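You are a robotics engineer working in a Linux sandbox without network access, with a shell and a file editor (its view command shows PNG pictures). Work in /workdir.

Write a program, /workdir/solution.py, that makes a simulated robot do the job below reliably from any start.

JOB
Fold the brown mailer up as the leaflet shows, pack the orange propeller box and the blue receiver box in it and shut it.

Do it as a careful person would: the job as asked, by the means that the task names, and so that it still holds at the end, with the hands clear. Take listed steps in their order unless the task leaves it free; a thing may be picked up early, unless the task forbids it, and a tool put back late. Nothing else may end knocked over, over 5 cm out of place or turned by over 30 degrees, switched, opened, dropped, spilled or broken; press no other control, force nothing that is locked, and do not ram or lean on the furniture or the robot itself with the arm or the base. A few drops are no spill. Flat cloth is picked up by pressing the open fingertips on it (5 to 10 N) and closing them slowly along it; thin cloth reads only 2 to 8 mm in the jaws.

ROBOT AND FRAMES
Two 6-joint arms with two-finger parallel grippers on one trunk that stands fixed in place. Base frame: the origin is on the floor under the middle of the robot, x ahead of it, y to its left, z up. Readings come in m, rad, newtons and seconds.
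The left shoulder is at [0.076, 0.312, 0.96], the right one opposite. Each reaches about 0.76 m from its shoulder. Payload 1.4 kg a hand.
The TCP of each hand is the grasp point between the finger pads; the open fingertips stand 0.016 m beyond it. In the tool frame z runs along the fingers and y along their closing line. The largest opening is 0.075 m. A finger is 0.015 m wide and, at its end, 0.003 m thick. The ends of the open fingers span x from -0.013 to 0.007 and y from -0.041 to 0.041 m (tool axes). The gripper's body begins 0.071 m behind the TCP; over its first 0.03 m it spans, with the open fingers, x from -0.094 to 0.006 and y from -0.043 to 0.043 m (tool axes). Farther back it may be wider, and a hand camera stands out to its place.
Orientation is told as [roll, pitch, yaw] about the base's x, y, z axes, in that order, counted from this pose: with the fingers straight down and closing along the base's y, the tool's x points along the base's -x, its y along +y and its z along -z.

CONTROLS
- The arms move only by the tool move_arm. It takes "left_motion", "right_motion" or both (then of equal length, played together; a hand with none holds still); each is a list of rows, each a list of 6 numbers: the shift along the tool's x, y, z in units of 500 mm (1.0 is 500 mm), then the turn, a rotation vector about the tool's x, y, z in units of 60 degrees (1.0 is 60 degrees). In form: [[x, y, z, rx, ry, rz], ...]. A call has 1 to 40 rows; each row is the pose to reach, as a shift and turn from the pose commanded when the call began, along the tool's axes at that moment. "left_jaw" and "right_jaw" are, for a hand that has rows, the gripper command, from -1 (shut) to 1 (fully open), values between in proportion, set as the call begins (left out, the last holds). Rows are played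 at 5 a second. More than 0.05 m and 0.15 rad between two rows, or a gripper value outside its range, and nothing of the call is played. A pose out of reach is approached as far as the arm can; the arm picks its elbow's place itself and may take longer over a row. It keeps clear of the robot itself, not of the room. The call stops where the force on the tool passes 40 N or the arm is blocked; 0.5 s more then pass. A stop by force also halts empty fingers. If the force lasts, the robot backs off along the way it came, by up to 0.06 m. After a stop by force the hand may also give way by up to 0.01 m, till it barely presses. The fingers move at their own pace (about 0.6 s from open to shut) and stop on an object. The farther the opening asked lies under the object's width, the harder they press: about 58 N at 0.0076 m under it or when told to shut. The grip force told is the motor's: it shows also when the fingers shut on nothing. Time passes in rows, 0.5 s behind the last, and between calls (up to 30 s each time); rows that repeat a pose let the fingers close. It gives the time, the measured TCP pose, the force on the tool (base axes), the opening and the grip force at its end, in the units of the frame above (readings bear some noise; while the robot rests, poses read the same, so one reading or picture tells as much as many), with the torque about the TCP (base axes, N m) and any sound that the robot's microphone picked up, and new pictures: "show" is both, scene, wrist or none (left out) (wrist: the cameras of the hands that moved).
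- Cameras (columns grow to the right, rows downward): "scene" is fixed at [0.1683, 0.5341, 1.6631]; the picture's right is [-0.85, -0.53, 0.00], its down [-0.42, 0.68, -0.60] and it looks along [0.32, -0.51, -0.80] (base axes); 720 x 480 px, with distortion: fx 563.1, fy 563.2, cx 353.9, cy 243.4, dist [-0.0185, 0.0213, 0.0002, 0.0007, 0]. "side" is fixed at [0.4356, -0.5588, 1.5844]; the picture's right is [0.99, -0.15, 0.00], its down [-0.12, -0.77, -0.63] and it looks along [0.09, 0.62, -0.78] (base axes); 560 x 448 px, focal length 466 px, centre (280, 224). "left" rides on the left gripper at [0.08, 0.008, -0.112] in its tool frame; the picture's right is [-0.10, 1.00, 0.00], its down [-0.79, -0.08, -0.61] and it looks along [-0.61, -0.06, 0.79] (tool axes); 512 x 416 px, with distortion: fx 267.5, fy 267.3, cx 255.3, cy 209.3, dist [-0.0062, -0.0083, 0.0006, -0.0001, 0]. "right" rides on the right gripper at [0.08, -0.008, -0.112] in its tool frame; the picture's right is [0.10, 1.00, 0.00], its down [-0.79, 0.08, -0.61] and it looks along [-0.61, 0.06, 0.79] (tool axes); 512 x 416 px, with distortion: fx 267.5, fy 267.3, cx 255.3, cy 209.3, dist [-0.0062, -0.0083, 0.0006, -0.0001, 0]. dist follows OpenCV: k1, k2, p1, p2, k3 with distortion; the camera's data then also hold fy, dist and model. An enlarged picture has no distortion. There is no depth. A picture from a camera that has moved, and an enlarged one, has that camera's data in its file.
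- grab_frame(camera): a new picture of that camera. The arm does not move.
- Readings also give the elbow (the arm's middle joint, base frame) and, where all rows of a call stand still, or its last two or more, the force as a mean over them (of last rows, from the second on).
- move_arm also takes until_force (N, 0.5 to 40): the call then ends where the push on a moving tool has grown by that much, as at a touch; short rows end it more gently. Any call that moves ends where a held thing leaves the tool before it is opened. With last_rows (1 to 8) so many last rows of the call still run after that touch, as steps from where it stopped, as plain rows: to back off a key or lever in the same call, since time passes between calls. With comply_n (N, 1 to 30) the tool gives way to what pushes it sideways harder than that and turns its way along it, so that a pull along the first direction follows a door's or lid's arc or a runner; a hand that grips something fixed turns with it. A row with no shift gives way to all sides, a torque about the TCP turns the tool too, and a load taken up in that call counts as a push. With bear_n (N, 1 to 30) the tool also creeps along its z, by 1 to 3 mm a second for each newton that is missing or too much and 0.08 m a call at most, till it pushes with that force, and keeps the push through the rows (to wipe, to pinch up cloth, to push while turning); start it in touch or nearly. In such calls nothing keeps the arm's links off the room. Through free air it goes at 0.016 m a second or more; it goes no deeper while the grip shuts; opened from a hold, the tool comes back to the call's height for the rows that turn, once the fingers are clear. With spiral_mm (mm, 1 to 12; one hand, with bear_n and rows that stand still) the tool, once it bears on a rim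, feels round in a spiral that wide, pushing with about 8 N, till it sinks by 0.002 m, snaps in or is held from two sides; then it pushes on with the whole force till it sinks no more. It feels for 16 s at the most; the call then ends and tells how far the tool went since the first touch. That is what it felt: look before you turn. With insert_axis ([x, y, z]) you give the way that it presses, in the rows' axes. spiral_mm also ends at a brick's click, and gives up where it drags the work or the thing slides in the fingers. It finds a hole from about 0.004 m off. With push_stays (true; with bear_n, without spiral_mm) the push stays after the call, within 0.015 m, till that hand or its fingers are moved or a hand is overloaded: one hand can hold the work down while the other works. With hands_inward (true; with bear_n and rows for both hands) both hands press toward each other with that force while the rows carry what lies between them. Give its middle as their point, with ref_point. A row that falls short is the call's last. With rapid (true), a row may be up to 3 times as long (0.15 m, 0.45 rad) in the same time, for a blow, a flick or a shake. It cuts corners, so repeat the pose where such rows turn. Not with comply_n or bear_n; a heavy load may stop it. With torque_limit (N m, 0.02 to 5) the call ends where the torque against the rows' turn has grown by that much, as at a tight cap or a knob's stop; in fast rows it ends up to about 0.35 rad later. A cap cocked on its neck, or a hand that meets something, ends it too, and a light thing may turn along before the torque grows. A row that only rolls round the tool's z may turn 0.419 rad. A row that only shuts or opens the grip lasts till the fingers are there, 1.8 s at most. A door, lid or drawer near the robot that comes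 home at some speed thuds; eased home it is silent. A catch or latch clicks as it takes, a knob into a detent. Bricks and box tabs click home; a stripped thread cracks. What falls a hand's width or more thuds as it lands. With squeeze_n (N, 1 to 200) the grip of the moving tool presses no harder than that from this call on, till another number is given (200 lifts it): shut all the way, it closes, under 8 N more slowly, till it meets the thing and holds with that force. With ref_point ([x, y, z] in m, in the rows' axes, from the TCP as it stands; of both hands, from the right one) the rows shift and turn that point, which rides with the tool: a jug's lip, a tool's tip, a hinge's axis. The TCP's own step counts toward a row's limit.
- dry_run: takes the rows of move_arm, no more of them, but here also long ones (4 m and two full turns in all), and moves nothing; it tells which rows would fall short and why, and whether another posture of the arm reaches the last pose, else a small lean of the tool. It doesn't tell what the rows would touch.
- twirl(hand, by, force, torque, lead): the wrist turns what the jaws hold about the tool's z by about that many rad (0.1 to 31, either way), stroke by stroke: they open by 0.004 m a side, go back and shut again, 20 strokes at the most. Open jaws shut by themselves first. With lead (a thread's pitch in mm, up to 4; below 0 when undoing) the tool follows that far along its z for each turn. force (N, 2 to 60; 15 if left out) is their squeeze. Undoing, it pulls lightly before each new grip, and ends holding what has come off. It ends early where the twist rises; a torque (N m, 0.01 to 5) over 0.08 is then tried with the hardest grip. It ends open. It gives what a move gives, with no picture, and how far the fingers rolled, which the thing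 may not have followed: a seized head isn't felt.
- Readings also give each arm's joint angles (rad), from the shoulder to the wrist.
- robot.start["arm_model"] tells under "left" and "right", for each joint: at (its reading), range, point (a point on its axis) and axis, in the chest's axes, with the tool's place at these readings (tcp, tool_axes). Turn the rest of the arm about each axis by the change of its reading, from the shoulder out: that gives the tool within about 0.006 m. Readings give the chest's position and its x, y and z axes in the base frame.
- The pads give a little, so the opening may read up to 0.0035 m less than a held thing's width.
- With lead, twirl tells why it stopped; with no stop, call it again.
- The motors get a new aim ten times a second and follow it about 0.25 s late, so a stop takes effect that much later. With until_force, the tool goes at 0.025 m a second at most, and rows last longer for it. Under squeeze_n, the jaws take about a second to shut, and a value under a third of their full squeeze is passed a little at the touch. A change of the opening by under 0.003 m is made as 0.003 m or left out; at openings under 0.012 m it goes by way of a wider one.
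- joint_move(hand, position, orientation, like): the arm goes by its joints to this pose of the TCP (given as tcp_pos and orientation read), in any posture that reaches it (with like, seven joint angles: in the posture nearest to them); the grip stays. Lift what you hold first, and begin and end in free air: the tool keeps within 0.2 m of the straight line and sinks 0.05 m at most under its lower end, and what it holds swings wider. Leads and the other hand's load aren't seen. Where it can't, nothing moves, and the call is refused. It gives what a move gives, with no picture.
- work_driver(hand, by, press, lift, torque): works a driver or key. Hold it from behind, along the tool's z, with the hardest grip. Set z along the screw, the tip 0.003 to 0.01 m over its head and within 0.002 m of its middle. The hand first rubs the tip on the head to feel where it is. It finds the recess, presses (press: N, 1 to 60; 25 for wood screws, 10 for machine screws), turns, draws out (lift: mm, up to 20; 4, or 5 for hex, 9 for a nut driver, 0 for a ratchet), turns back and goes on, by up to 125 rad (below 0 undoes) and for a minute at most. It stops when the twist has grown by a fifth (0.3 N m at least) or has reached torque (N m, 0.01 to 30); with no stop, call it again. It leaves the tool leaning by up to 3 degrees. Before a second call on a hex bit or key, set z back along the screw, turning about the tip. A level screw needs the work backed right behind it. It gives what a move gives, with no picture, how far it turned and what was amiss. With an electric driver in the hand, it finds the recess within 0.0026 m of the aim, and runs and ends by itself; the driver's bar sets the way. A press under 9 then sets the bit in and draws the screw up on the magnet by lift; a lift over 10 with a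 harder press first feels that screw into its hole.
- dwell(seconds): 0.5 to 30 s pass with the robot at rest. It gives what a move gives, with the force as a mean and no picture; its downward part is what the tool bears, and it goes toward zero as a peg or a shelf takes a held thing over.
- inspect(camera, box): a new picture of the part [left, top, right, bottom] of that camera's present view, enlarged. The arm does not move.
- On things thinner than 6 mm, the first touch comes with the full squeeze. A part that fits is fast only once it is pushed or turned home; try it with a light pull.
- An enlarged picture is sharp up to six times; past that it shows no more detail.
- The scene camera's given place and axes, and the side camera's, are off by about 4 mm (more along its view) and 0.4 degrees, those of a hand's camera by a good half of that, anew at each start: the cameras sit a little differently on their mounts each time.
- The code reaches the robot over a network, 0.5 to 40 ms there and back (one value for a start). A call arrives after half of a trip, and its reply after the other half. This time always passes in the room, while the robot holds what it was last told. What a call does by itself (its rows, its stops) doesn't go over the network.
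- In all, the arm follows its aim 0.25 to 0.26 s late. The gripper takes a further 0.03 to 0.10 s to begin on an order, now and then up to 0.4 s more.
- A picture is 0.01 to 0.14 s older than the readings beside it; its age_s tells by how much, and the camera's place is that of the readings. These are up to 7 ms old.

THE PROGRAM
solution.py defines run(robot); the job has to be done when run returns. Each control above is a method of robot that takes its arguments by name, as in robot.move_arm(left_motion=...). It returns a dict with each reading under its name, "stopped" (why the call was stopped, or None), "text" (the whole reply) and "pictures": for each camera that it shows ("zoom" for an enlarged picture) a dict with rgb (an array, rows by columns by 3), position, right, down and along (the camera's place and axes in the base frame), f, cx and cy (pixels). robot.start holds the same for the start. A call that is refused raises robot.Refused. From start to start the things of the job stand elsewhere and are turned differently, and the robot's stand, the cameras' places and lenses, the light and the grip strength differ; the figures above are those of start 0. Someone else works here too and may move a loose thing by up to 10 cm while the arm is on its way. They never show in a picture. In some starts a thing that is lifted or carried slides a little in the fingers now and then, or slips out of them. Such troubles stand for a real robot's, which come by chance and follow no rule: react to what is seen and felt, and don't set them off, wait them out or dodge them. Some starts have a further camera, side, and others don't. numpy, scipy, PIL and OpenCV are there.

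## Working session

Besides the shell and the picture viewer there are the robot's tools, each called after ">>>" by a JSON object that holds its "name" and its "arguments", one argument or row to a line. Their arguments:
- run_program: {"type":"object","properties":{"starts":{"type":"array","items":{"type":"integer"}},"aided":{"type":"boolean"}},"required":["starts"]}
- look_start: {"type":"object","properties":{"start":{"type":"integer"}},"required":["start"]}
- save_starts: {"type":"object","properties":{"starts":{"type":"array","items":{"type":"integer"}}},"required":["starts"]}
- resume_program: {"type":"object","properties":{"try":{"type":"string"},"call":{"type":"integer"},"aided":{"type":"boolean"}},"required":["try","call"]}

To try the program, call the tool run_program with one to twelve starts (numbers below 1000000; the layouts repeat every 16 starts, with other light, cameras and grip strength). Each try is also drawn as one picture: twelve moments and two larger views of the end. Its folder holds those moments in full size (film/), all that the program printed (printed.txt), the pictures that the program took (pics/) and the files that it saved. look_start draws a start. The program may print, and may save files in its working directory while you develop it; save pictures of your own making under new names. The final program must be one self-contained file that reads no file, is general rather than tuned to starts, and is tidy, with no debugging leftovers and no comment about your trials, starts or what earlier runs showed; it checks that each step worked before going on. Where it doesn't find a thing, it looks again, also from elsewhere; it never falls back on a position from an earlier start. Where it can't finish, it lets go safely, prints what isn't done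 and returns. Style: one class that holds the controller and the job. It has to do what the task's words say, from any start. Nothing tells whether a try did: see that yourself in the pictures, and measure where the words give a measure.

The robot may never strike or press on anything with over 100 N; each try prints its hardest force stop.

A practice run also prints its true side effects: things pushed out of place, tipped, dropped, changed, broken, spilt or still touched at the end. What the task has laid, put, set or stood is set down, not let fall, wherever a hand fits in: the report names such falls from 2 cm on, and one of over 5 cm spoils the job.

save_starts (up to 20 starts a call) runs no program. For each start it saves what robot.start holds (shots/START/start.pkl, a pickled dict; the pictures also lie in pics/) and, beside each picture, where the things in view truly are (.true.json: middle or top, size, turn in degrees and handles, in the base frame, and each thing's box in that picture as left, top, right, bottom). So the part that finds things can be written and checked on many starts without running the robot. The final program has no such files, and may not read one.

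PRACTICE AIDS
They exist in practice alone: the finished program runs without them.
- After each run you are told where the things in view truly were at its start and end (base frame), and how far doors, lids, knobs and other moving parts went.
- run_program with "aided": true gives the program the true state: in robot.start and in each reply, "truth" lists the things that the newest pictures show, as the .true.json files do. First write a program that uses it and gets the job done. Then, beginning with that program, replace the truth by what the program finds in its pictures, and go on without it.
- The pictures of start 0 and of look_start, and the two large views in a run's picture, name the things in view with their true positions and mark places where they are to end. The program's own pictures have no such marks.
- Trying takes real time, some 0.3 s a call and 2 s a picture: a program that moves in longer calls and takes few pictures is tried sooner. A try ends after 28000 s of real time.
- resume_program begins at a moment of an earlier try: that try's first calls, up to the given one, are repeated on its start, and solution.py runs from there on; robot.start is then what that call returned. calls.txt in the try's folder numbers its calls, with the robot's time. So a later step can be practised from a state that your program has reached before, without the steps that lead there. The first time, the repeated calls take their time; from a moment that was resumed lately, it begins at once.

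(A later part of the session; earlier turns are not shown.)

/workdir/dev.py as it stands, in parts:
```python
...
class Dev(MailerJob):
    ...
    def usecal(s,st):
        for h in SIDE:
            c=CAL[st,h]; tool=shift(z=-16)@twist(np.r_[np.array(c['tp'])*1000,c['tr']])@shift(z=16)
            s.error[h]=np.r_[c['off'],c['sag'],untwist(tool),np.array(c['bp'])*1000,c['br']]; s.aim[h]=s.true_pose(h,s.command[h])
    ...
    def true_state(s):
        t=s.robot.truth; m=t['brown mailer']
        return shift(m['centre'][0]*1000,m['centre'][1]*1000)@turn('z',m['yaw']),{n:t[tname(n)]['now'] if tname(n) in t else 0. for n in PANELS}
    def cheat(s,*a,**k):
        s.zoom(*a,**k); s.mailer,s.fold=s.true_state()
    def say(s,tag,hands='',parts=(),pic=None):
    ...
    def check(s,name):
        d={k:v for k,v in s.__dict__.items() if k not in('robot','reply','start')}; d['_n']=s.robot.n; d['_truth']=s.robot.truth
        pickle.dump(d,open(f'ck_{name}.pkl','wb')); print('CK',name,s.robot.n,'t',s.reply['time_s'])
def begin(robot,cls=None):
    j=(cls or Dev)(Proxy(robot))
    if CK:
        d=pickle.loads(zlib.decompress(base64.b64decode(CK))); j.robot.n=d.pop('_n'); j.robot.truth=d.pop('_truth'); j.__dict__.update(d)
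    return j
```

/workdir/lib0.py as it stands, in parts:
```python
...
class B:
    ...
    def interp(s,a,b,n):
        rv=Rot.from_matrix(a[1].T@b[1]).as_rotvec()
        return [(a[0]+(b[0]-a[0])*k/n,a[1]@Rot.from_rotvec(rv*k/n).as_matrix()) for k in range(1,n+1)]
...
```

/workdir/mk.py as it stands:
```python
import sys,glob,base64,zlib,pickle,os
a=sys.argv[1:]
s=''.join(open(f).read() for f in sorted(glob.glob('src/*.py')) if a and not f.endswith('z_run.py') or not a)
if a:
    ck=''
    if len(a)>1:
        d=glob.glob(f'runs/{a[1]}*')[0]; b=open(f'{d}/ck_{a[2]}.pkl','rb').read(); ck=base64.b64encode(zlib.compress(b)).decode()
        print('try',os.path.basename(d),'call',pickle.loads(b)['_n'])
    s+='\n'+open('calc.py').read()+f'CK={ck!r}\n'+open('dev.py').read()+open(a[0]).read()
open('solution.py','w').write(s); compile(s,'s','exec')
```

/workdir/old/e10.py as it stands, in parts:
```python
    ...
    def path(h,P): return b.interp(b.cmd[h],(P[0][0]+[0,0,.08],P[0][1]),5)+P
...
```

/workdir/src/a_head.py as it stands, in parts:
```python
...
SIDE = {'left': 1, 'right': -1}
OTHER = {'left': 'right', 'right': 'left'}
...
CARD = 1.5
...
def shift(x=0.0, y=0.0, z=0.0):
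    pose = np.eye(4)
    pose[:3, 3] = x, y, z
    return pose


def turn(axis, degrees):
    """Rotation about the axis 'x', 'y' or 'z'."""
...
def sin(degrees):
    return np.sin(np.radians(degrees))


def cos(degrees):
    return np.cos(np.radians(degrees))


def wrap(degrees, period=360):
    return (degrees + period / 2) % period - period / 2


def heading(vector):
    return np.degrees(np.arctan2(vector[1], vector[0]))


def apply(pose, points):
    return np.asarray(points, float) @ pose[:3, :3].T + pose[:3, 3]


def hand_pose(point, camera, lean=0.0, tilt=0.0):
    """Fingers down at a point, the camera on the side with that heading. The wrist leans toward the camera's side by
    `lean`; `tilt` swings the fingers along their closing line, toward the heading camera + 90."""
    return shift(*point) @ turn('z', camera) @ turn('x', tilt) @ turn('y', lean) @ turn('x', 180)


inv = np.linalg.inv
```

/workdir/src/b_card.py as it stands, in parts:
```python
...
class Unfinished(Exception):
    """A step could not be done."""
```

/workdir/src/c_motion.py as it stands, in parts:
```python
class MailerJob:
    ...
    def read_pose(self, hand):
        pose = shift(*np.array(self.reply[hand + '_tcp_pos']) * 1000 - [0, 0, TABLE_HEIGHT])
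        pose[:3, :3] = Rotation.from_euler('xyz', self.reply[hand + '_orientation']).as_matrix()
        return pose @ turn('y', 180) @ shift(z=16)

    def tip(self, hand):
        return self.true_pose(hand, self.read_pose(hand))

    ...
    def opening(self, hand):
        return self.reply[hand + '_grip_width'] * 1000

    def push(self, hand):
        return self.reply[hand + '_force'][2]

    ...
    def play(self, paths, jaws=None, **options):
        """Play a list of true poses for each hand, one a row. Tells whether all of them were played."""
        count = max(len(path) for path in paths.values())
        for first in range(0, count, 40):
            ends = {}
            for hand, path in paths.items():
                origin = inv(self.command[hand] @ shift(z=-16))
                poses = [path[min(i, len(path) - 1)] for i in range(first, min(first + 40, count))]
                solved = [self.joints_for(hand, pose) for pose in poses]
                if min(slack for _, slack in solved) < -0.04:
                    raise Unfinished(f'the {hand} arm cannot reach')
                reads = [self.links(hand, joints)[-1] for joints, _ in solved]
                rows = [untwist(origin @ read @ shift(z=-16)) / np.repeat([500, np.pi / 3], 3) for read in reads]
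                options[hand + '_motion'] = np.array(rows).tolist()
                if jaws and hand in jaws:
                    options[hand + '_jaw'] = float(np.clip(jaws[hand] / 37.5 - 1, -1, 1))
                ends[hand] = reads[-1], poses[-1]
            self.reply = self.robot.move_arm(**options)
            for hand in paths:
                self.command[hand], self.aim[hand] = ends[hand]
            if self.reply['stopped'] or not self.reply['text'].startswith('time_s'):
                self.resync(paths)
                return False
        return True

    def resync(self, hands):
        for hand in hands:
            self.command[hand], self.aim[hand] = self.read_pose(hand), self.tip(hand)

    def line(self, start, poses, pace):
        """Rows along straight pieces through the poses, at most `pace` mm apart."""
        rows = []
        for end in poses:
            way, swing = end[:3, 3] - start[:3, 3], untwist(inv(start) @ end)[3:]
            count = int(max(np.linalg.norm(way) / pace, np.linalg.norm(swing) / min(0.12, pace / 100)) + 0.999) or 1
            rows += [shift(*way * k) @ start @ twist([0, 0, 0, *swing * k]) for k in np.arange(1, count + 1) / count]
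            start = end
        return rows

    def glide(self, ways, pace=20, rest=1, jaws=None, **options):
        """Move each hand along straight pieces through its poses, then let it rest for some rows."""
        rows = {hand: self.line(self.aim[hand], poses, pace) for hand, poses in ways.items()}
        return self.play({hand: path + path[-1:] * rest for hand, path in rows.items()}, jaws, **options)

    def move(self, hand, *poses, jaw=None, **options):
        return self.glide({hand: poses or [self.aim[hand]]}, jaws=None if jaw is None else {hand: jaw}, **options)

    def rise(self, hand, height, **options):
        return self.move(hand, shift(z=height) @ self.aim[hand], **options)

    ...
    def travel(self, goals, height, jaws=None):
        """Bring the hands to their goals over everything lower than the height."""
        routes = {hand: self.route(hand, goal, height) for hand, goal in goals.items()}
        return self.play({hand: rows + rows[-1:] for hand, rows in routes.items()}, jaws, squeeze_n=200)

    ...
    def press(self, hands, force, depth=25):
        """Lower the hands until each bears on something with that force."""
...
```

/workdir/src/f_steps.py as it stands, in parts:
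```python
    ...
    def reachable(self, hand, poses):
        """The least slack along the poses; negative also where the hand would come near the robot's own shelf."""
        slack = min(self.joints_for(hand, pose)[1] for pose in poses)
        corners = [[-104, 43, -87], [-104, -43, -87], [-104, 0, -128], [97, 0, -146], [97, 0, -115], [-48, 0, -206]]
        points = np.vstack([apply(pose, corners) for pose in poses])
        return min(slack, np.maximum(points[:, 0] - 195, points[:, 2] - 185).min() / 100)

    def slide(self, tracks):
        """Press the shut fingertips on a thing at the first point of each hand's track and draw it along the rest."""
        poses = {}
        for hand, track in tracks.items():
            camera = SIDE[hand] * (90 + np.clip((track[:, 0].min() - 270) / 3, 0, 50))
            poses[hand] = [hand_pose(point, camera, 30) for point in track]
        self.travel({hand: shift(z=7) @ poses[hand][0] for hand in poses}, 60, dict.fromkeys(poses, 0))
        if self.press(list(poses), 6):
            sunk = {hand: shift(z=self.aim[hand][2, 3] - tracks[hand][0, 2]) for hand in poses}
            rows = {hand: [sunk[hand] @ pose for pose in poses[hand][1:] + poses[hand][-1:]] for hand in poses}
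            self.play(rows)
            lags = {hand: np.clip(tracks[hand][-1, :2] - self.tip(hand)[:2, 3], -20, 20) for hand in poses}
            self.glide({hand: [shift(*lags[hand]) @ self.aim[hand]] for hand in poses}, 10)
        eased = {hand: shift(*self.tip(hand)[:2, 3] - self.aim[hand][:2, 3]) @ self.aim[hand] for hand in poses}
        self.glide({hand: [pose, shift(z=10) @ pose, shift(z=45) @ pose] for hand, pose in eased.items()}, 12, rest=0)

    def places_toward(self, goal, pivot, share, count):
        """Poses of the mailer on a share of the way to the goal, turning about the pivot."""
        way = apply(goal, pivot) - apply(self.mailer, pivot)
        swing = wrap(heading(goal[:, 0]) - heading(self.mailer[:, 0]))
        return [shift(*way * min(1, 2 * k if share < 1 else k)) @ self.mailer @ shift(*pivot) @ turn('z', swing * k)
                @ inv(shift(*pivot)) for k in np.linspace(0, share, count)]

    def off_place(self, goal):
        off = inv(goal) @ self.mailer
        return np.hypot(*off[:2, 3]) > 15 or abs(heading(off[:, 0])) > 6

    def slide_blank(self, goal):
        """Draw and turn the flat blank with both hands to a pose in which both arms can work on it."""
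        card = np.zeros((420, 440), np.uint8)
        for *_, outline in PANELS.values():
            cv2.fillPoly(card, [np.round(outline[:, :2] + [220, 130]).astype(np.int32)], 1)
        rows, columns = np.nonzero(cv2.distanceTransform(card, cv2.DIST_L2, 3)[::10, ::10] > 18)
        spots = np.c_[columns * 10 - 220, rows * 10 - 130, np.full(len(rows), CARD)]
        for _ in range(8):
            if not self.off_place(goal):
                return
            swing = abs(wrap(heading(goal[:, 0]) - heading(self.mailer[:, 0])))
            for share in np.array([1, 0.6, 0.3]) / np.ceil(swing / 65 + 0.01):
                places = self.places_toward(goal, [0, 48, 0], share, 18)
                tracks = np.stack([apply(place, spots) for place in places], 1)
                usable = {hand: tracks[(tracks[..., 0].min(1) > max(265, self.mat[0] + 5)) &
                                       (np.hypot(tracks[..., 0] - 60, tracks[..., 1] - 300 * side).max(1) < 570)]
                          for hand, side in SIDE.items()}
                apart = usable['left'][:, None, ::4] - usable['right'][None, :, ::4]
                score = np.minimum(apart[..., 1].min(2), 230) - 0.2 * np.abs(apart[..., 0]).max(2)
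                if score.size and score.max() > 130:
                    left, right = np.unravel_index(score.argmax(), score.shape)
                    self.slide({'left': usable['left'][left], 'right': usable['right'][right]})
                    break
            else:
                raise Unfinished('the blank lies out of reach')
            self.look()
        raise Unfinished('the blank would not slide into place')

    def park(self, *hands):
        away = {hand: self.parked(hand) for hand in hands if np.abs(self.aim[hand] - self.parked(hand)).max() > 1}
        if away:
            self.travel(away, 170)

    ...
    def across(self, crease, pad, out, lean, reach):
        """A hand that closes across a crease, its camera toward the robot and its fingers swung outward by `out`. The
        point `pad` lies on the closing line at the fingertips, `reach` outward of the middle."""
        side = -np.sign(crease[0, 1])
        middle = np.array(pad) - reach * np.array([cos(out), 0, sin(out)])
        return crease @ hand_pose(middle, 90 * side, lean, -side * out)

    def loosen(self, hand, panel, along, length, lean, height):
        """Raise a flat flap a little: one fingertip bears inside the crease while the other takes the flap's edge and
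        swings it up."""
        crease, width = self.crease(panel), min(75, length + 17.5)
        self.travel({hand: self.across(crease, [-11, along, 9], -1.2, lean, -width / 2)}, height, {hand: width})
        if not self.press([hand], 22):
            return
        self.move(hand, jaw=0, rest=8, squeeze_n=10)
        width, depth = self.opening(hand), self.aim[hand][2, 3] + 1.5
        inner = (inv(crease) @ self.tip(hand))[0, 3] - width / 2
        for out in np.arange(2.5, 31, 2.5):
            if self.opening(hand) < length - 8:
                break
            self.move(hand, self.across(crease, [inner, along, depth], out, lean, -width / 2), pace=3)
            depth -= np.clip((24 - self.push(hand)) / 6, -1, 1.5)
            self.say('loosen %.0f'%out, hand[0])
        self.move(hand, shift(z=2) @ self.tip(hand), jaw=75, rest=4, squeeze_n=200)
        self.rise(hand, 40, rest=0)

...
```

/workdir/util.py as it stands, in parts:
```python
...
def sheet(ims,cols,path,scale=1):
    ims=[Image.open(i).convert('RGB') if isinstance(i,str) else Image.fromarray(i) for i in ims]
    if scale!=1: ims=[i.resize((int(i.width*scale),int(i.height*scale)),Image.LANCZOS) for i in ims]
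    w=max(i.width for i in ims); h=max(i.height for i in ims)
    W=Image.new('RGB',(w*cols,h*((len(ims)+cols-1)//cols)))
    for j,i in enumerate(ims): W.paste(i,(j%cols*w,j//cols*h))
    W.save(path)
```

```bash
cd /workdir; cat > x1.py <<'E'
def run(robot):
    j=begin(robot); j.usecal(2); j.mailer,j.fold=j.true_state(); j.mat=(265,-85)
    j.park('left','right'); H=list(SIDE); first=[1]
    def stroke(tag,spots,lean,force,ang,pivot=(0,0,0),n=25,w=0,cam=None):
        j.cheat(); M=j.mailer; H=list(spots)
        pl=[M@shift(*pivot)@turn('z',a)@inv(shift(*pivot)) for a in np.linspace(0,ang,n)]
        P={h:[hand_pose(apply(p,spots[h]),SIDE[h]*120,lean) if cam is None else p@hand_pose(spots[h],cam,lean) for p in pl] for h in H}
        j.travel({h:shift(z=6)@P[h][0] for h in H},50,dict.fromkeys(H,w))
        j.play({h:[shift(z=3)@P[h][0]]*5 for h in H},bear_n=force); j.say(tag,''.join(h[0] for h in H))
        if first: print(first.pop(),j.reply['text'][:100],'...',j.reply['text'][-500:])
        j.play({h:[shift(z=3)@p for p in P[h]+P[h][-1:]*2] for h in H},bear_n=force); j.say(f' {ang}',''.join(h[0] for h in H),['front'],((0,0,0),200))
        j.glide({h:[shift(z=40)@j.aim[h]] for h in H},10); j.say(' up',''.join(h[0] for h in H),['front'],((0,0,0),200))
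        for h in H: j.command[h]=j.read_pose(h); j.aim[h]=j.tip(h)
    A={'left':(-160,0,1.5),'right':(160,0,1.5)}
    stroke('lean0 f3',A,0,3,30)
    stroke('lean0 f7',A,0,7,-30)
    stroke('lean20 f4',A,20,4,30)
    stroke('lean20 f4',A,20,4,-30,n=12)
    stroke('twist',{'right':(80,79.5,1.5)},0,8,-30,(80,79.5,0),w=46,cam=0)
E
python mk.py x1.py
```

```text
(no output)
```

>>> {"name": "run_program", "arguments": {
  "starts": [2],
  "aided": true
}}

```text
start 2: the program ran to its end; ended at 61 s after 37 calls; force stops 0; side effects: none; picture: runs/033_start2/film.png
truly, at the start (base frame, m): brown mailer middle [0.392, -0.06, 0.741], turned -84.0 degrees; orange propeller box middle [0.579, 0.179, 0.748], turned 143.0 degrees; brown mailer inside top [0.396, -0.06, 0.742], turned -84.0 degrees; blue receiver box middle [0.53, -0.328, 0.748], turned -76.0 degrees; arm middle [0.406, 0.555, 0.763], turned -140.0 degrees; gold thumb nut middle [0.459, 0.546, 0.768], turned -90.0 degrees; top deck middle [0.459, 0.6, 0.766], turned -90.0 degrees; carbon bottom plate middle [0.459, 0.6, 0.754], turned -90.0 degrees; scrap tray middle [0.469, 0.345, 0.755], turned -90.0 degrees; arm middle [0.512, 0.555, 0.763], turned -40.0 degrees; arm middle [0.406, 0.645, 0.763], turned 140.0 degrees; gold thumb nut middle [0.459, 0.654, 0.768], turned -90.0 degrees; quadcopter motor middle [0.334, -0.57, 0.754], turned 30.0 degrees; quadcopter motor middle [0.334, -0.635, 0.754], turned -50.0 degrees; yellow flight battery middle [0.409, -0.565, 0.75], turned -78.0 degrees; arm middle [0.512, 0.645, 0.763], turned 40.0 degrees
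truly, at the end (base frame, m): brown mailer middle [0.341, -0.081, 0.741], turned -83.0 degrees; orange propeller box middle [0.579, 0.179, 0.748], turned 143.0 degrees; brown mailer inside top [0.345, -0.08, 0.742], turned -83.0 degrees; blue receiver box middle [0.53, -0.328, 0.748], turned -76.0 degrees; brown mailer right back ear middle [0.43, -0.177, 0.741], turned to 0.0 degrees (shut 90.0, open 0.0); brown mailer left back ear middle [0.406, 0.033, 0.741], turned to 0.1 degrees (shut 90.0, open 0.0); brown mailer left wall top middle [0.324, 0.064, 0.741], turned to -0.1 degrees (shut 90.0, open 0.0); brown mailer back wall middle [0.42, -0.072, 0.741], turned to -0.0 degrees (shut 90.0, open 0.0); brown mailer left inner wall middle [0.321, 0.094, 0.741], turned to 0.1 degrees (shut 90.0, open 0.0); brown mailer left outer wall middle [0.328, 0.033, 0.741], turned to -0.0 degrees (shut 90.0, open 0.0); brown mailer right lid wing middle [0.51, -0.161, 0.741], turned to 0.3 degrees (shut 90.0, open 0.0); brown mailer right outer wall middle [0.354, -0.194, 0.741], turned to 0.0 degrees (shut 90.0, open 0.0); brown mailer right wall top middle [0.357, -0.225, 0.741], turned to 0.0 degrees (shut 90.0, open 0.0); brown mailer left lid wing middle [0.488, 0.035, 0.741], turned to 0.1 degrees (shut 90.0, open 0.0); brown mailer lid middle [0.498, -0.063, 0.741], turned to 0.1 degrees (shut 90.0, open 0.0); brown mailer right inner wall middle [0.361, -0.255, 0.741], turned to 0.2 degrees (shut 90.0, open 0.0)
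truly, parts that move: brown mailer right inner wall turns from 90 (shut) to 0 (open) degrees: -0 at the start, -0 to 0.5 on the way, 0.2 at the end; brown mailer right front ear turns from 90 (shut) to 0 (open) degrees: -0 at the start, -0 to -0 on the way, 0 at the end; brown mailer right wall top turns from 90 (shut) to 0 (open) degrees: -0 at the start, -0.4 to -0 on the way, 0 at the end; brown mailer right outer wall turns from 90 (shut) to 0 (open) degrees: -0 at the start, -0 to -0 on the way, 0 at the end; brown mailer left inner wall turns from 90 (shut) to 0 (open) degrees: -0 at the start, -0 to 0.5 on the way, 0.1 at the end; brown mailer right back ear turns from 90 (shut) to 0 (open) degrees: 0 at the start, 0 to 0.2 on the way, 0 at the end; brown mailer left wall top turns from 90 (shut) to 0 (open) degrees: -0 at the start, -0.4 to -0 on the way, -0.1 at the end; brown mailer left outer wall turns from 90 (shut) to 0 (open) degrees: -0 at the start, -0 to -0 on the way, -0 at the end
 0.0838, 0.7602]
left_orientation: [0.051, -0.032, -1.128]
left_fo ... .037]
right_force: [-0.2, 0.6, 5.0]
right_mean force: [-0.3, 0.21, 5.92]
right_moment: [-0.01, -0.02, -0.01]
right_grip_width: 0.0
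right_finger_force: 40.0
right_joint angles: [0.326, 0.693, 0.0, 1.822, 0.583, 1.552, -0.71]
right_elbow: [0.2389, -0.239, 1.1629]
left joints allow a turn about the tool's z of: [1.571, -2.618]
right joints allow a turn about the tool's z of: [2.967, -1.222]
chest position: [-0.0, 0.0001, 0.9599]
chest axes: [[1.0, 0.0, 0.0001], [0.0, 1.0, 0.0], [-0.0001, 0.0, 1.0]]
7  30 l [-141.1  -69.9    4.1] e [-2.6 10.1 -0.4] F [0. 4. 5.] w 0.0 r [141.3  73.    6.5] e [ 2.8 -7.   2. ] F [ 1. -3.  4.] w 0.0 [0.0] [ 4. -7.] 20 0
9  up l [-140.5  -79.4   42. ] e [-2.   0.6 -2.5] F [-1. -1.  1.] w 0.0 r [139.6  80.8  41. ] e [ 1.   0.8 -3.5] F [-1.  0. -0.] w 0.0 [0.0] [ 4. -7.] 20 0
12 lean0 f7 l [-159.2   -0.4    3.4] e [ 0.8 -0.4 -1.1] F [ 0. -1.  9.] w 0.0 r [159.4   0.6   5.4] e [-0.6  0.6  0.9] F [-1. -2.  8.] w 0.0
14  -30 l [-149.4   63.7    3.4] e [-10.8 -16.3  -1.1] F [-1. -3.  9.] w 0.0 r [146.8 -51.9   5.6] e [ 8.2 28.1  1.1] F [1. 5. 9.] w 0.0 [0.0] [-0.  2.] -19 0
16  up l [-137.7   78.3   36.4] e [ 0.8 -1.7 -8.1] F [ 0. -1. -1.] w 0.0 r [139.6 -80.6  41.5] e [ 1.  -0.6 -3. ] F [ 0. -0. -1.] w 0.0 [0.0] [-1. -2.] -20 0
19 lean20 f4 l [-160.2    1.6    4.9] e [-0.2  1.6  0.4] F [-1. -2.  4.] w 0.0 r [159.3  -0.9   6.9] e [-0.7 -0.9  2.4] F [0. 1. 7.] w 0.0
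21  30 l [-133.   -57.4    4.8] e [ 5.6 22.6  0.3] F [-1.  4.  8.] w 0.0 r [139.3  79.    6.2] e [ 0.7 -1.   1.7] F [ 0. -1.  2.] w 0.0 [0.0] [ 18. -19.] 11 0
23  up l [-137.5  -76.7   38. ] e [ 1.1  3.3 -6.5] F [-1.  0. -1.] w 0.0 r [139.1  79.8  42.9] e [ 0.6 -0.2 -1.6] F [ 1. -0. -0.] w 0.0 [0.0] [ 18. -22.] 12 0
26 lean20 f4 l [-159.2   -1.1    5. ] e [ 0.8 -1.1  0.5] F [-0. -0.  6.] w 0.0 r [158.1  -0.5   6.9] e [-1.9 -0.5  2.4] F [ 1. -0.  8.] w 0.0
28  -30 l [-139.1   77.2    5.4] e [-0.5 -2.8  0.9] F [-0. -1.  0.] w 0.0 r [144.  -41.2   6.5] e [ 5.4 38.8  2. ] F [2. 4. 8.] w 0.0 [0.0] [ -8. -12.] -8 0
30  up l [-139.8   76.9   43.4] e [-1.2 -3.1 -1.1] F [ 0.  1. -1.] w 0.0 r [135.5 -77.9  36.6] e [-3.1  2.1 -7.9] F [ 1.  1. -1.] w 0.0 [0.0] [-11. -21.] -11 0
33 twist r [80.7 77.6  5.1] e [ 0.7 -1.9  0.6] F [-1. -4. 11.] w 45.6
35  -30 r [73.3 80.5  5.5] e [-6.7  1.   1. ] F [-3. -1. 10.] w 45.2 [0.0] [-1.  1.] 0 0
37  up r [78.8 77.6 39.2] e [-1.2 -1.9 -5.3] F [ 0.  0. -0.] w 45.6 [0.0] [0. 1.] 0 0
```

```bash
cd /workdir; d=$(ls -d runs/* | tail -1); head -12 $d/printed.txt | cut -c1-250
```

```text
5 lean0 f3 l [-160.3   -1.3    3.7] e [-0.3 -1.3 -0.8] F [-1. -2.  4.] w 0.0 r [159.6   0.7   6.3] e [-0.4  0.7  1.8] F [-1. -0.  5.] w 0.0
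1 time_s: 9.0
left_tcp_pos: [0.3744, 0.0838, 0.7602]
left_orientation: [0.051, -0.032, -1.128]
left_fo ... .037]
right_force: [-0.2, 0.6, 5.0]
right_mean force: [-0.3, 0.21, 5.92]
right_moment: [-0.01, -0.02, -0.01]
right_grip_width: 0.0
right_finger_force: 40.0
right_joint angles: [0.326, 0.693, 0.0, 1.822, 0.583, 1.552, -0.71]
right_elbow: [0.2389, -0.239, 1.1629]
```

```bash
cd /workdir; python - <<'E'
s=open('src/c_motion.py').read()
i=s.index('    def resync('); j=s.index('    def line(')
s=s[:i]+'''    def resync(self, hand):
        """In free air, put the robot's commanded pose back to one that is known here."""
        self.command[hand], self.aim[hand] = self.read_pose(hand), self.tip(hand)
        self.reply = self.robot.joint_move(hand=hand, position=self.reply[hand + '_tcp_pos'],
                                           orientation=self.reply[hand + '_orientation'], like=self.reply[hand + '_joint angles'])

'''+s[j:]
s=s.replace('''            if self.reply['stopped'] or not self.reply['text'].startswith('time_s'):
                self.resync(paths)
                return False''','''            if self.reply['stopped']:
                for hand in paths:
                    self.command[hand], self.aim[hand] = self.read_pose(hand), self.tip(hand)
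                return False''')
open('src/c_motion.py','w').write(s)
s=open('src/f_steps.py').read()
i=s.index('    def slide(self'); j=s.index('    def places_toward(')
s=s[:i]+'''    def slide(self, tracks):
        """Press the shut fingertips on a thing at the first point of each hand's track and draw it along the rest."""
        poses = {}
        for hand, track in tracks.items():
            way = track[-1] - track[-2]
            lag = way / np.linalg.norm(way) * min(14, 4 + np.linalg.norm(track[-1] - track[0]) / 2)
            track = np.vstack([track, track[-1] + np.outer([0.5, 1, 1, 1], lag)]) + [0, 0, 1.5]
            choices = [[hand_pose(point, SIDE[hand] * camera, lean) for point in track]
                       for lean in (0, 8, 16, 28, 40) for camera in (120, 90, 150, 65)]
            poses[hand] = max(choices, key=lambda choice: min(0.1, self.reachable(hand, choice[::3])))
        self.travel({hand: shift(z=4) @ poses[hand][0] for hand in poses}, 60, dict.fromkeys(poses, 0))
        self.play({hand: poses[hand][:1] * 4 + poses[hand] for hand in poses}, bear_n=4)
        self.glide({hand: [shift(z=60) @ self.aim[hand]] for hand in poses})
        for hand in poses:
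            self.resync(hand)

'''+s[j:]
i=s.index('        for _ in range(8):'); j=s.index('    def park(')
s=s[:i]+'''
        def usable(share):
            tracks = np.stack([apply(place, spots) for place in self.places_toward(goal, [0, 48, 0], share, 26)], 1)
            return {hand: tracks[(tracks[..., 0].min(1) > max(270, self.mat[0] + 5)) &
                                 (np.hypot(tracks[..., 0] - 60, tracks[..., 1] - 300 * side).max(1) < 505)]
                    for hand, side in SIDE.items()}

        for _ in range(9):
            if not self.off_place(goal):
                return
            swing = abs(wrap(heading(goal[:, 0]) - heading(self.mailer[:, 0])))
            for share in np.array([1, 0.6]) / np.ceil(swing / 60 + 0.01):
                tracks = usable(share)
                apart = tracks['left'][:, None, ::5] - tracks['right'][None, :, ::5]
                score = np.minimum(apart[..., 1].min(2), 270) - 0.05 * np.abs(apart[..., 0]).max(2)
                if score.size and score.max() > 222:
                    left, right = np.unravel_index(score.argmax(), score.shape)
                    self.slide({'left': tracks['left'][left], 'right': tracks['right'][right]})
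                    break
            else:
                way = apply(goal, [0, 48, 0]) - apply(self.mailer, [0, 48, 0])
                starts = apply(self.mailer, spots)
                starts = starts[np.minimum(starts[:, 0], starts[:, 0] + way[0]) > max(270, self.mat[0] + 5)]
                far = {hand: np.hypot(starts[:, 0] - 60, starts[:, 1] - 300 * side) for hand, side in SIDE.items()}
                hand = min(far, key=lambda hand: far[hand].min())
                start = starts[(np.maximum(far[hand], 470) + 0.1 * np.linalg.norm(starts - self.mailer[:3, 3], axis=1)).argmin()]
                self.park(OTHER[hand])
                self.slide({hand: start + np.outer(np.linspace(0, 1, 26), way)})
            self.look()
        raise Unfinished('the blank would not slide into place')

'''+s[j:]
i=s.index('    def loosen(')
s=s[:i]+'''    def hand_at(self, panel):
        """The hand on whose side a panel lies."""
        return 'left' if self.crease(panel)[1, 0] > 0 else 'right'

    def loosen(self, panel, along, length, lean, height):
        """Raise a flat flap a little: one fingertip bears inside the crease while the other takes the flap's edge and
        swings it up."""
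        hand, crease, width = self.hand_at(panel), self.crease(panel), 75
        self.travel({hand: self.across(crease, [length + 5.5, along, 8], -1.2, lean, width / 2)}, height, {hand: width})
        if not self.press([hand], 15):
            return
        self.move(hand, jaw=0, rest=7, squeeze_n=7)
        self.press([hand], 25)
        width, depth = self.opening(hand), self.aim[hand][2, 3] + 1.5
        inner = (inv(crease) @ self.tip(hand))[0, 3] - width / 2
        for out in np.arange(3, 37, 3):
            if self.opening(hand) < length - 4:
                break
            self.move(hand, self.across(crease, [inner, along, depth], out, lean, -width / 2), pace=6, rest=0,
                      squeeze_n=7 if out < 10 else 4)
            depth -= np.clip((26 - self.push(hand)) / 6, -1, 1.5)
            if out%6==0: self.say('loosen %.0f'%out, hand[0],[panel],(apply(inv(self.mailer)@crease,[20,along,0]),80))
        self.move(hand, shift(z=2) @ self.tip(hand), jaw=75, rest=4, squeeze_n=200)
        self.rise(hand, 40, rest=0)

    def hold(self, hand, pose, height, force=14):
        self.travel({hand: shift(z=7) @ pose}, height, {hand: 0})
        if not self.press([hand], force):
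            raise Unfinished('found nothing to bear on')

    def ramp(self, crease, angle, radius, along, out, beyond, width, lean=12):
        """The outer finger's pad on a flap's edge that stands at an angle, the fingertip `beyond` it."""
        edge = [radius * cos(angle), along, CARD + radius * sin(angle)]
        return self.across(crease, edge, out, lean, width / 2) @ shift(z=beyond)

    def fold_front(self):
        hand, crease = self.hand_at('front'), self.crease('front')
        self.hold(OTHER[hand], self.across(crease, [-87, 0, CARD], 32, 12, 0), 70)
        self.say('hold','l')

        def pose(angle, radius):
            return self.ramp(crease, angle, radius, -22, np.interp(angle, [16, 50, 140], [-24, -28, -26]),
                             np.interp(angle, [10, 50, 90, 140], [8, 10, 10, 6]), 24)

        self.travel({hand: pose(8, 70)}, 70, {hand: 24})
        self.move(hand, pose(10, 57), *[pose(angle, 53) for angle in range(16, 137, 4)], pace=8)
        self.say('front on','lr',['front','left front ear'],())
        self.robot.dwell(seconds=20)
        self.move(hand, *[pose(angle, 55) for angle in range(132, 65, -6)], pace=8, rest=0)
        self.rise(hand, 45)
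        self.say('front off','lr',['front','left front ear'],())
        self.rise(OTHER[hand], 30)

    def fold_back(self):
        hand, crease = self.hand_at('back'), self.crease('back')
        holder = self.across(crease, [-51, 0, CARD], 20, 12, 0)
        self.hold(OTHER[hand], holder, 100)
        self.say('hold','r')

        def under(angle, radius):
            return self.ramp(crease, angle, radius, 0, np.interp(angle, [3, 20, 45, 70], [-24, -28, -22, -4]),
                             np.interp(angle, [3, 15, 50], [8, 12, 20]), 40)

        def holding(angle, grip, back=0):
            hinge = np.array([57 * cos(angle), 0, 57 * sin(angle) + CARD / 2])
            return self.across(crease, hinge + grip * np.array([sin(back), 0, cos(back)]), -back, 12, 0)

        P=['back','lid','tuck','left back ear']
        self.travel({hand: under(2.6, 221)}, 70, {hand: 40})
        self.say('under','l',P,((0,200,20),100))
        for angles in (range(3,21,2),range(22,47,4),range(50,71,4)):
            self.move(hand, *[under(angle, np.interp(angle, [3, 10, 70], [208, 206, 204])) for angle in angles], pace=10)
            self.say('lift','l',P,((0,100,80),180))
        self.move(hand, self.across(crease, [60, 0, 108], -4, 12, 20), pace=10)
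        self.say('down','lr',P,((0,100,80),180))
        self.move(hand, jaw=0, rest=5)
        self.say('shut','lr',P,((0,100,80),180))
        self.move(hand, *[holding(angle, 68) for angle in range(50, 101, 5)], pace=6)
        self.say('pinch','lr',P,((0,50,80),180))
        self.press([hand], 6)
        pinch = inv(crease) @ self.tip(hand)
        grip = pinch[2, 3] - np.sqrt(57 ** 2 - pinch[0, 3] ** 2) - CARD / 2
        self.say('grip %.1f'%grip,'lr',P,((0,50,80),180))
        self.move(OTHER[hand], holder @ shift(z=-75), shift(z=30) @ crease @ shift(-110) @ inv(crease) @ holder @ shift(z=-75))
        for angles in (range(106,123,4),range(126,139,4)):
            self.move(hand, *[shift(z=-2) @ holding(angle, grip) for angle in angles], pace=6)
            self.say('over','l',P,((0,50,80),180))
        self.robot.dwell(seconds=20)
        self.move(hand, *[holding(angle, grip, (138 - angle) / 3) for angle in range(134, 85, -4)], pace=6)
        self.say('back','l',P,((0,50,80),180))
        self.move(hand, jaw=45, rest=3)
        self.move(hand, self.aim[hand] @ shift(z=-95))
        self.say('off','l',P,((0,50,80),180))

'''
open('src/f_steps.py','w').write(s)
E
cat > x1.py <<'E'
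class D(Dev):
    def look(s,hand=None): s.cheat((0,50,0),250); print('look',s.mailer[:2,3],round(heading(s.mailer[:,0])),s.reply['time_s'])
def run(robot):
    j=begin(robot,D); j.usecal(2); j.mailer,j.fold=j.true_state(); j.mat=(265,-85)
    j.park('left','right')
    j.slide_blank(shift(395,-90)); j.check('placed')
    j.park('left'); j.loosen('front',-25,57.2,15,60); j.say('loose','',['front'],()); j.park('right'); j.cheat()
    j.loosen('tuck',0,52.8,15,60); j.say('loose','',['tuck','lid','back'],((0,200,0),100)); j.cheat(); j.check('loose')
    j.fold_front(); j.park('left'); j.cheat(); j.check('front')
    j.fold_back(); j.check('back')
E
python mk.py x1.py; cat > p.sh <<'E'
d=$(ls -d /workdir/runs/* | tail -1); n=$(wc -c < $d/printed.txt); echo $d; [ $n -gt 2900 ] && head -c $((n-2850)) $d/printed.txt | cut -c1-${1:-170}; true
E
```

```text
(no output)
```

>>> {"name": "run_program", "arguments": {
  "starts": [2],
  "aided": true
}}

```text
start 2: the program ran to its end; ended at 207 s after 122 calls; force stops 0; side effects: spares mailer is still touched; picture: runs/034_start2/film.png
truly, at the start (base frame, m): brown mailer middle [0.392, -0.06, 0.741], turned -84.0 degrees; orange propeller box middle [0.579, 0.179, 0.748], turned 143.0 degrees; brown mailer inside top [0.396, -0.06, 0.742], turned -84.0 degrees; blue receiver box middle [0.53, -0.328, 0.748], turned -76.0 degrees; arm middle [0.406, 0.555, 0.763], turned -140.0 degrees; gold thumb nut middle [0.459, 0.546, 0.768], turned -90.0 degrees; top deck middle [0.459, 0.6, 0.766], turned -90.0 degrees; carbon bottom plate middle [0.459, 0.6, 0.754], turned -90.0 degrees; scrap tray middle [0.469, 0.345, 0.755], turned -90.0 degrees; arm middle [0.512, 0.555, 0.763], turned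 -40.0 degrees; arm middle [0.406, 0.645, 0.763], turned 140.0 degrees; gold thumb nut middle [0.459, 0.654, 0.768], turned -90.0 degrees; quadcopter motor middle [0.334, -0.57, 0.754], turned 30.0 degrees; quadcopter motor middle [0.334, -0.635, 0.754], turned -50.0 degrees; yellow flight battery middle [0.409, -0.565, 0.75], turned -78.0 degrees; arm middle [0.512, 0.645, 0.763], turned 40.0 degrees
truly, at the end (base frame, m): brown mailer middle [0.394, -0.09, 0.741], turned -6.0 degrees; orange propeller box middle [0.579, 0.179, 0.748], turned 143.0 degrees; brown mailer inside top [0.394, -0.086, 0.742], turned -6.0 degrees; blue receiver box middle [0.53, -0.328, 0.748], turned -76.0 degrees; brown mailer front wall middle [0.389, -0.142, 0.769], turned to 88.0 degrees (shut 90.0, open 0.0); brown mailer back wall middle [0.401, -0.015, 0.755], turned to 29.7 degrees (shut 90.0, open 0.0); brown mailer right outer wall middle [0.508, -0.101, 0.741], turned to 0.1 degrees (shut 90.0, open 0.0); brown mailer right front ear middle [0.493, -0.156, 0.768], turned to -11.0 degrees (shut 90.0, open 0.0); brown mailer tuck flap middle [0.407, 0.046, 0.889], turned to -4.0 degrees (shut 90.0, open 0.0); brown mailer left outer wall middle [0.28, -0.079, 0.741], turned to 0.1 degrees (shut 90.0, open 0.0); brown mailer left front ear middle [0.284, -0.136, 0.768], turned to -11.0 degrees (shut 90.0, open 0.0); brown mailer right back ear middle [0.506, -0.026, 0.754], turned to 0.1 degrees (shut 90.0, open 0.0); brown mailer lid middle [0.405, 0.024, 0.817], turned to 44.0 degrees (shut 90.0, open 0.0); brown mailer left back ear middle [0.296, -0.006, 0.754], turned to 0.2 degrees (shut 90.0, open 0.0); brown mailer right wall top middle [0.539, -0.104, 0.741], turned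 to -0.0 degrees (shut 90.0, open 0.0); brown mailer left wall top middle [0.249, -0.076, 0.741], turned to -0.0 degrees (shut 90.0, open 0.0)
truly, parts that move: brown mailer right inner wall turns from 90 (shut) to 0 (open) degrees: -0 at the start, -0 to 0.1 on the way, 0 at the end; brown mailer right front ear turns from 90 (shut) to 0 (open) degrees: -0 at the start, -24.6 to 0.1 on the way, -11 at the end; brown mailer right wall top turns from 90 (shut) to 0 (open) degrees: -0 at the start, -0.1 to -0 on the way, -0 at the end; brown mailer right outer wall turns from 90 (shut) to 0 (open) degrees: -0 at the start, -0 to 0.1 on the way, 0.1 at the end; brown mailer left inner wall turns from 90 (shut) to 0 (open) degrees: -0 at the start, -0 to -0 on the way, -0 at the end; brown mailer right back ear turns from 90 (shut) to 0 (open) degrees: 0 at the start, 0 to 0.1 on the way, 0.1 at the end; brown mailer left wall top turns from 90 (shut) to 0 (open) degrees: -0 at the start, -0 to -0 on the way, -0 at the end; brown mailer left back ear turns from 90 (shut) to 0 (open) degrees: 0 at the start, 0 to 0.2 on the way, 0.2 at the end
  0.1  5.1] e [-1.   0.1  5.5] F [-1. -5. 13.] w 0.0
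86 under l [  1.8 250.1  13.2] e [ 0.1 -0.2  0.7] F [-0. -0.  1.] w 39.9 [0.0, -0.0, 6.8, 0.2] [0. 0.] 0 0
88 lift l [  0.7 231.   62.9] e [-2.   9.1 -3.7] F [-1.  4. -1.] w 40.3 [5.5, 8.4, 15.7, 0.2] [0. 0.] 0 0
90 lift l [  1.8 171.5 137.7] e [-2.2  3.6 -1. ] F [-1.  2.  2.] w 40.3 [10.8, 38.8, 18.9, 0.2] [0. 0.] 0 0
92 lift l [  2.6 102.  175.7] e [-1.5  2.5  0.7] F [-2.  2.  0.] w 40.3 [28.9, 48.9, 14.9, 0.2] [0. 0.] 0 0
94 down l [ -1.6  95.1 110.7] e [-1.6  4.1  1.3] F [1. 2. 1.] w 40.3 r [-0.9  0.4  5. ] e [-0.9  0.4  5.4] F [-1. -5. 13.] w 0.0 [7.5, 79.2, 9.6, 0.2] [0. 0.] 0 0
96 shut l [ -1.1  95.2 110.1] e [-1.1  4.1  0.7] F [0. 1. 2.] w 1.1 r [-0.8  0.5  5. ] e [-0.8  0.5  5.4] F [-1. -4. 13.] w 0.0 [8.4, 89.4, -11.1, 0.2] [0. 0.] 0 0
WARN 97 ['left'] {'gap': 9.94, 'shelf': 122.0, 'slack': 0.32}
98 pinch l [ -0.9  67.  125.2] e [-0.9 25.9  0.3] F [-1.  4. -1.] w 1.1 r [-0.8  0.7  5.1] e [-0.8  0.7  5.5] F [-1. -4. 12.] w 0.0 [29.3, 80.8, -18.0, 0.2] [-0.  1.] 0 0
WARN 99 ['left'] {'gap': 8.28, 'shelf': 122.36, 'slack': 0.33}
WARN 100 ['left'] {'gap': 6.66, 'shelf': 121.34, 'slack': 0.34}
WARN 101 ['left'] {'gap': 5.41, 'shelf': 120.37, 'slack': 0.35}
WARN 102 ['left'] {'gap': 4.8, 'shelf': 119.56, 'slack': 0.36}
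WARN 103 ['left'] {'gap': 4.91, 'shelf': 118.58, 'slack': 0.37}
WARN 104 ['left'] {'gap': 5.1, 'shelf': 117.8, 'slack': 0.38}
WARN 105 ['left'] {'gap': 4.04, 'shelf': 116.83, 'slack': 0.39}
WARN 106 ['left'] {'gap': 3.86, 'shelf': 116.0, 'slack': 0.4}
WARN 107 ['left'] {'gap': 3.88, 'shelf': 115.28, 'slack': 0.41}
WARN 108 ['left'] {'gap': 3.74, 'shelf': 114.35, 'slack': 0.42}
WARN 109 ['left'] {'gap': 3.3, 'shelf': 113.6, 'slack': 0.43}
WARN 110 ['left'] {'gap': 2.97, 'shelf': 112.87, 'slack': 0.44}
111 grip 69.7 l [ -0.8  66.7 125.2] e [-0.8 25.6 25.5] F [-0.  2.  0.] w 1.1 r [-0.8  0.9  4.9] e [-0.8  0.9  5.3] F [-0. -3. 12.] w 0.0 [29.5, 80.9, -18.3, 0.2] [-0.  1.] 0 0
WARN 112 ['right'] {'gap': 3.85, 'shelf': 72.33, 'slack': 0.85}
114 over l [ -0.6  48.4 144.3] e [-0.6 27.6 27.6] F [-1.  4. -1.] w 1.1 [56.6, 54.0, -18.9, 0.2] [-0.  1.] 0 0
116 over l [ -0.6  48.4 144.3] e [-0.6 39.8 37.8] F [-2.  3. -1.] w 1.1 [56.6, 54.1, -18.9, 0.2] [-0.  1.] 0 0
119 back l [  0.5 109.9 157.2] e [ 0.5 34.2 33.1] F [ 5. -4. -6.] w 1.1 [58.0, 17.9, -5.5, 0.2] [0. 9.] 1 3
122 off l [-20.4 135.8 249.7] e [-0.6 32.4 36.9] F [ 1. -1. -0.] w 44.5 [29.7, 44.0, -4.0, 0.2] [0. 7.] 0 0
CK back 122 t 207.3
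```

```bash
sh /workdir/p.sh
```

```text
/workdir/runs/034_start2
look [370. -72.] -48 18.7
look [391. -88.] -5 32.2
CK placed 14 t 32.2
25 loosen 6 r [-26.2 -75.2   8.7] e [-1.2  1.6  6.3] F [-1. -4. 22.] w 68.4 [8.0] [ 0. -1.] 0 0
28 loosen 12 r [-26.4 -74.1  12.1] e [-1.4  2.1  7.8] F [-1. -2. 24.] w 68.0 [15.3] [ 0. -1.] 0 0
31 loosen 18 r [-24.3 -72.8  15. ] e [0.7 2.5 7. ] F [-1.  4. 15.] w 54.7 [4.4] [ 0. -0.] 0 0
35 loose [4.4] [ 0. -2.] 0 0
49 loosen 6 l [ -1.7 230.1   5.2] e [-1.7 -0.2  9.5] F [-3.  4. 25.] w 63.8 [8.4] [1. 1.] 0 0
52 loosen 12 l [ -1.7 229.9   9.2] e [-1.7  0.  10.6] F [-3.  2. 24.] w 63.5 [16.1] [1. 1.] 0 0
55 loosen 18 l [ -1.4 232.   12.7] e [-1.4  3.1 11.8] F [-4.  0. 23.] w 57.8 [23.7] [1. 1.] 0 0
59 loose [6.7, 0.1, -0.1] [ 0. -1.] 0 0
CK loose 60 t 89.5
69 hold l [ 1.6 29.7  1. ] e [ 1.6 -6.3 11.6] F [-0.  5. 13.] w 0.0
72 front on l [ 1
```

```bash
cd /workdir; cat > sh.py <<'E'
import sys
from util import *
d=sorted(glob.glob('runs/*'))[-1] if sys.argv[1]=='-' else glob.glob(f'runs/{sys.argv[1]}*')[0]
fs=sorted(glob.glob(d+'/pics/*'+(sys.argv[5] if len(sys.argv)>5 else '')+'*.png')); sel=eval('fs['+sys.argv[2]+']'); print([os.path.basename(f) for f in sel])
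px=int(sys.argv[4]) if len(sys.argv)>4 else 400
ims=[Image.open(f).convert('RGB') for f in sel]; ims=[np.array(i.resize((px,int(px*i.height/i.width)),Image.LANCZOS)) for i in ims]
sheet(ims,int(sys.argv[3]),'v/a.png')
E
python sh.py - -9: 5 360
```

```text
['110_zoom.png', '112_zoom.png', '114_zoom.png', '116_zoom.png', '130_zoom.png', '134_zoom.png', '136_zoom.png', '140_zoom.png', '143_zoom.png']
```

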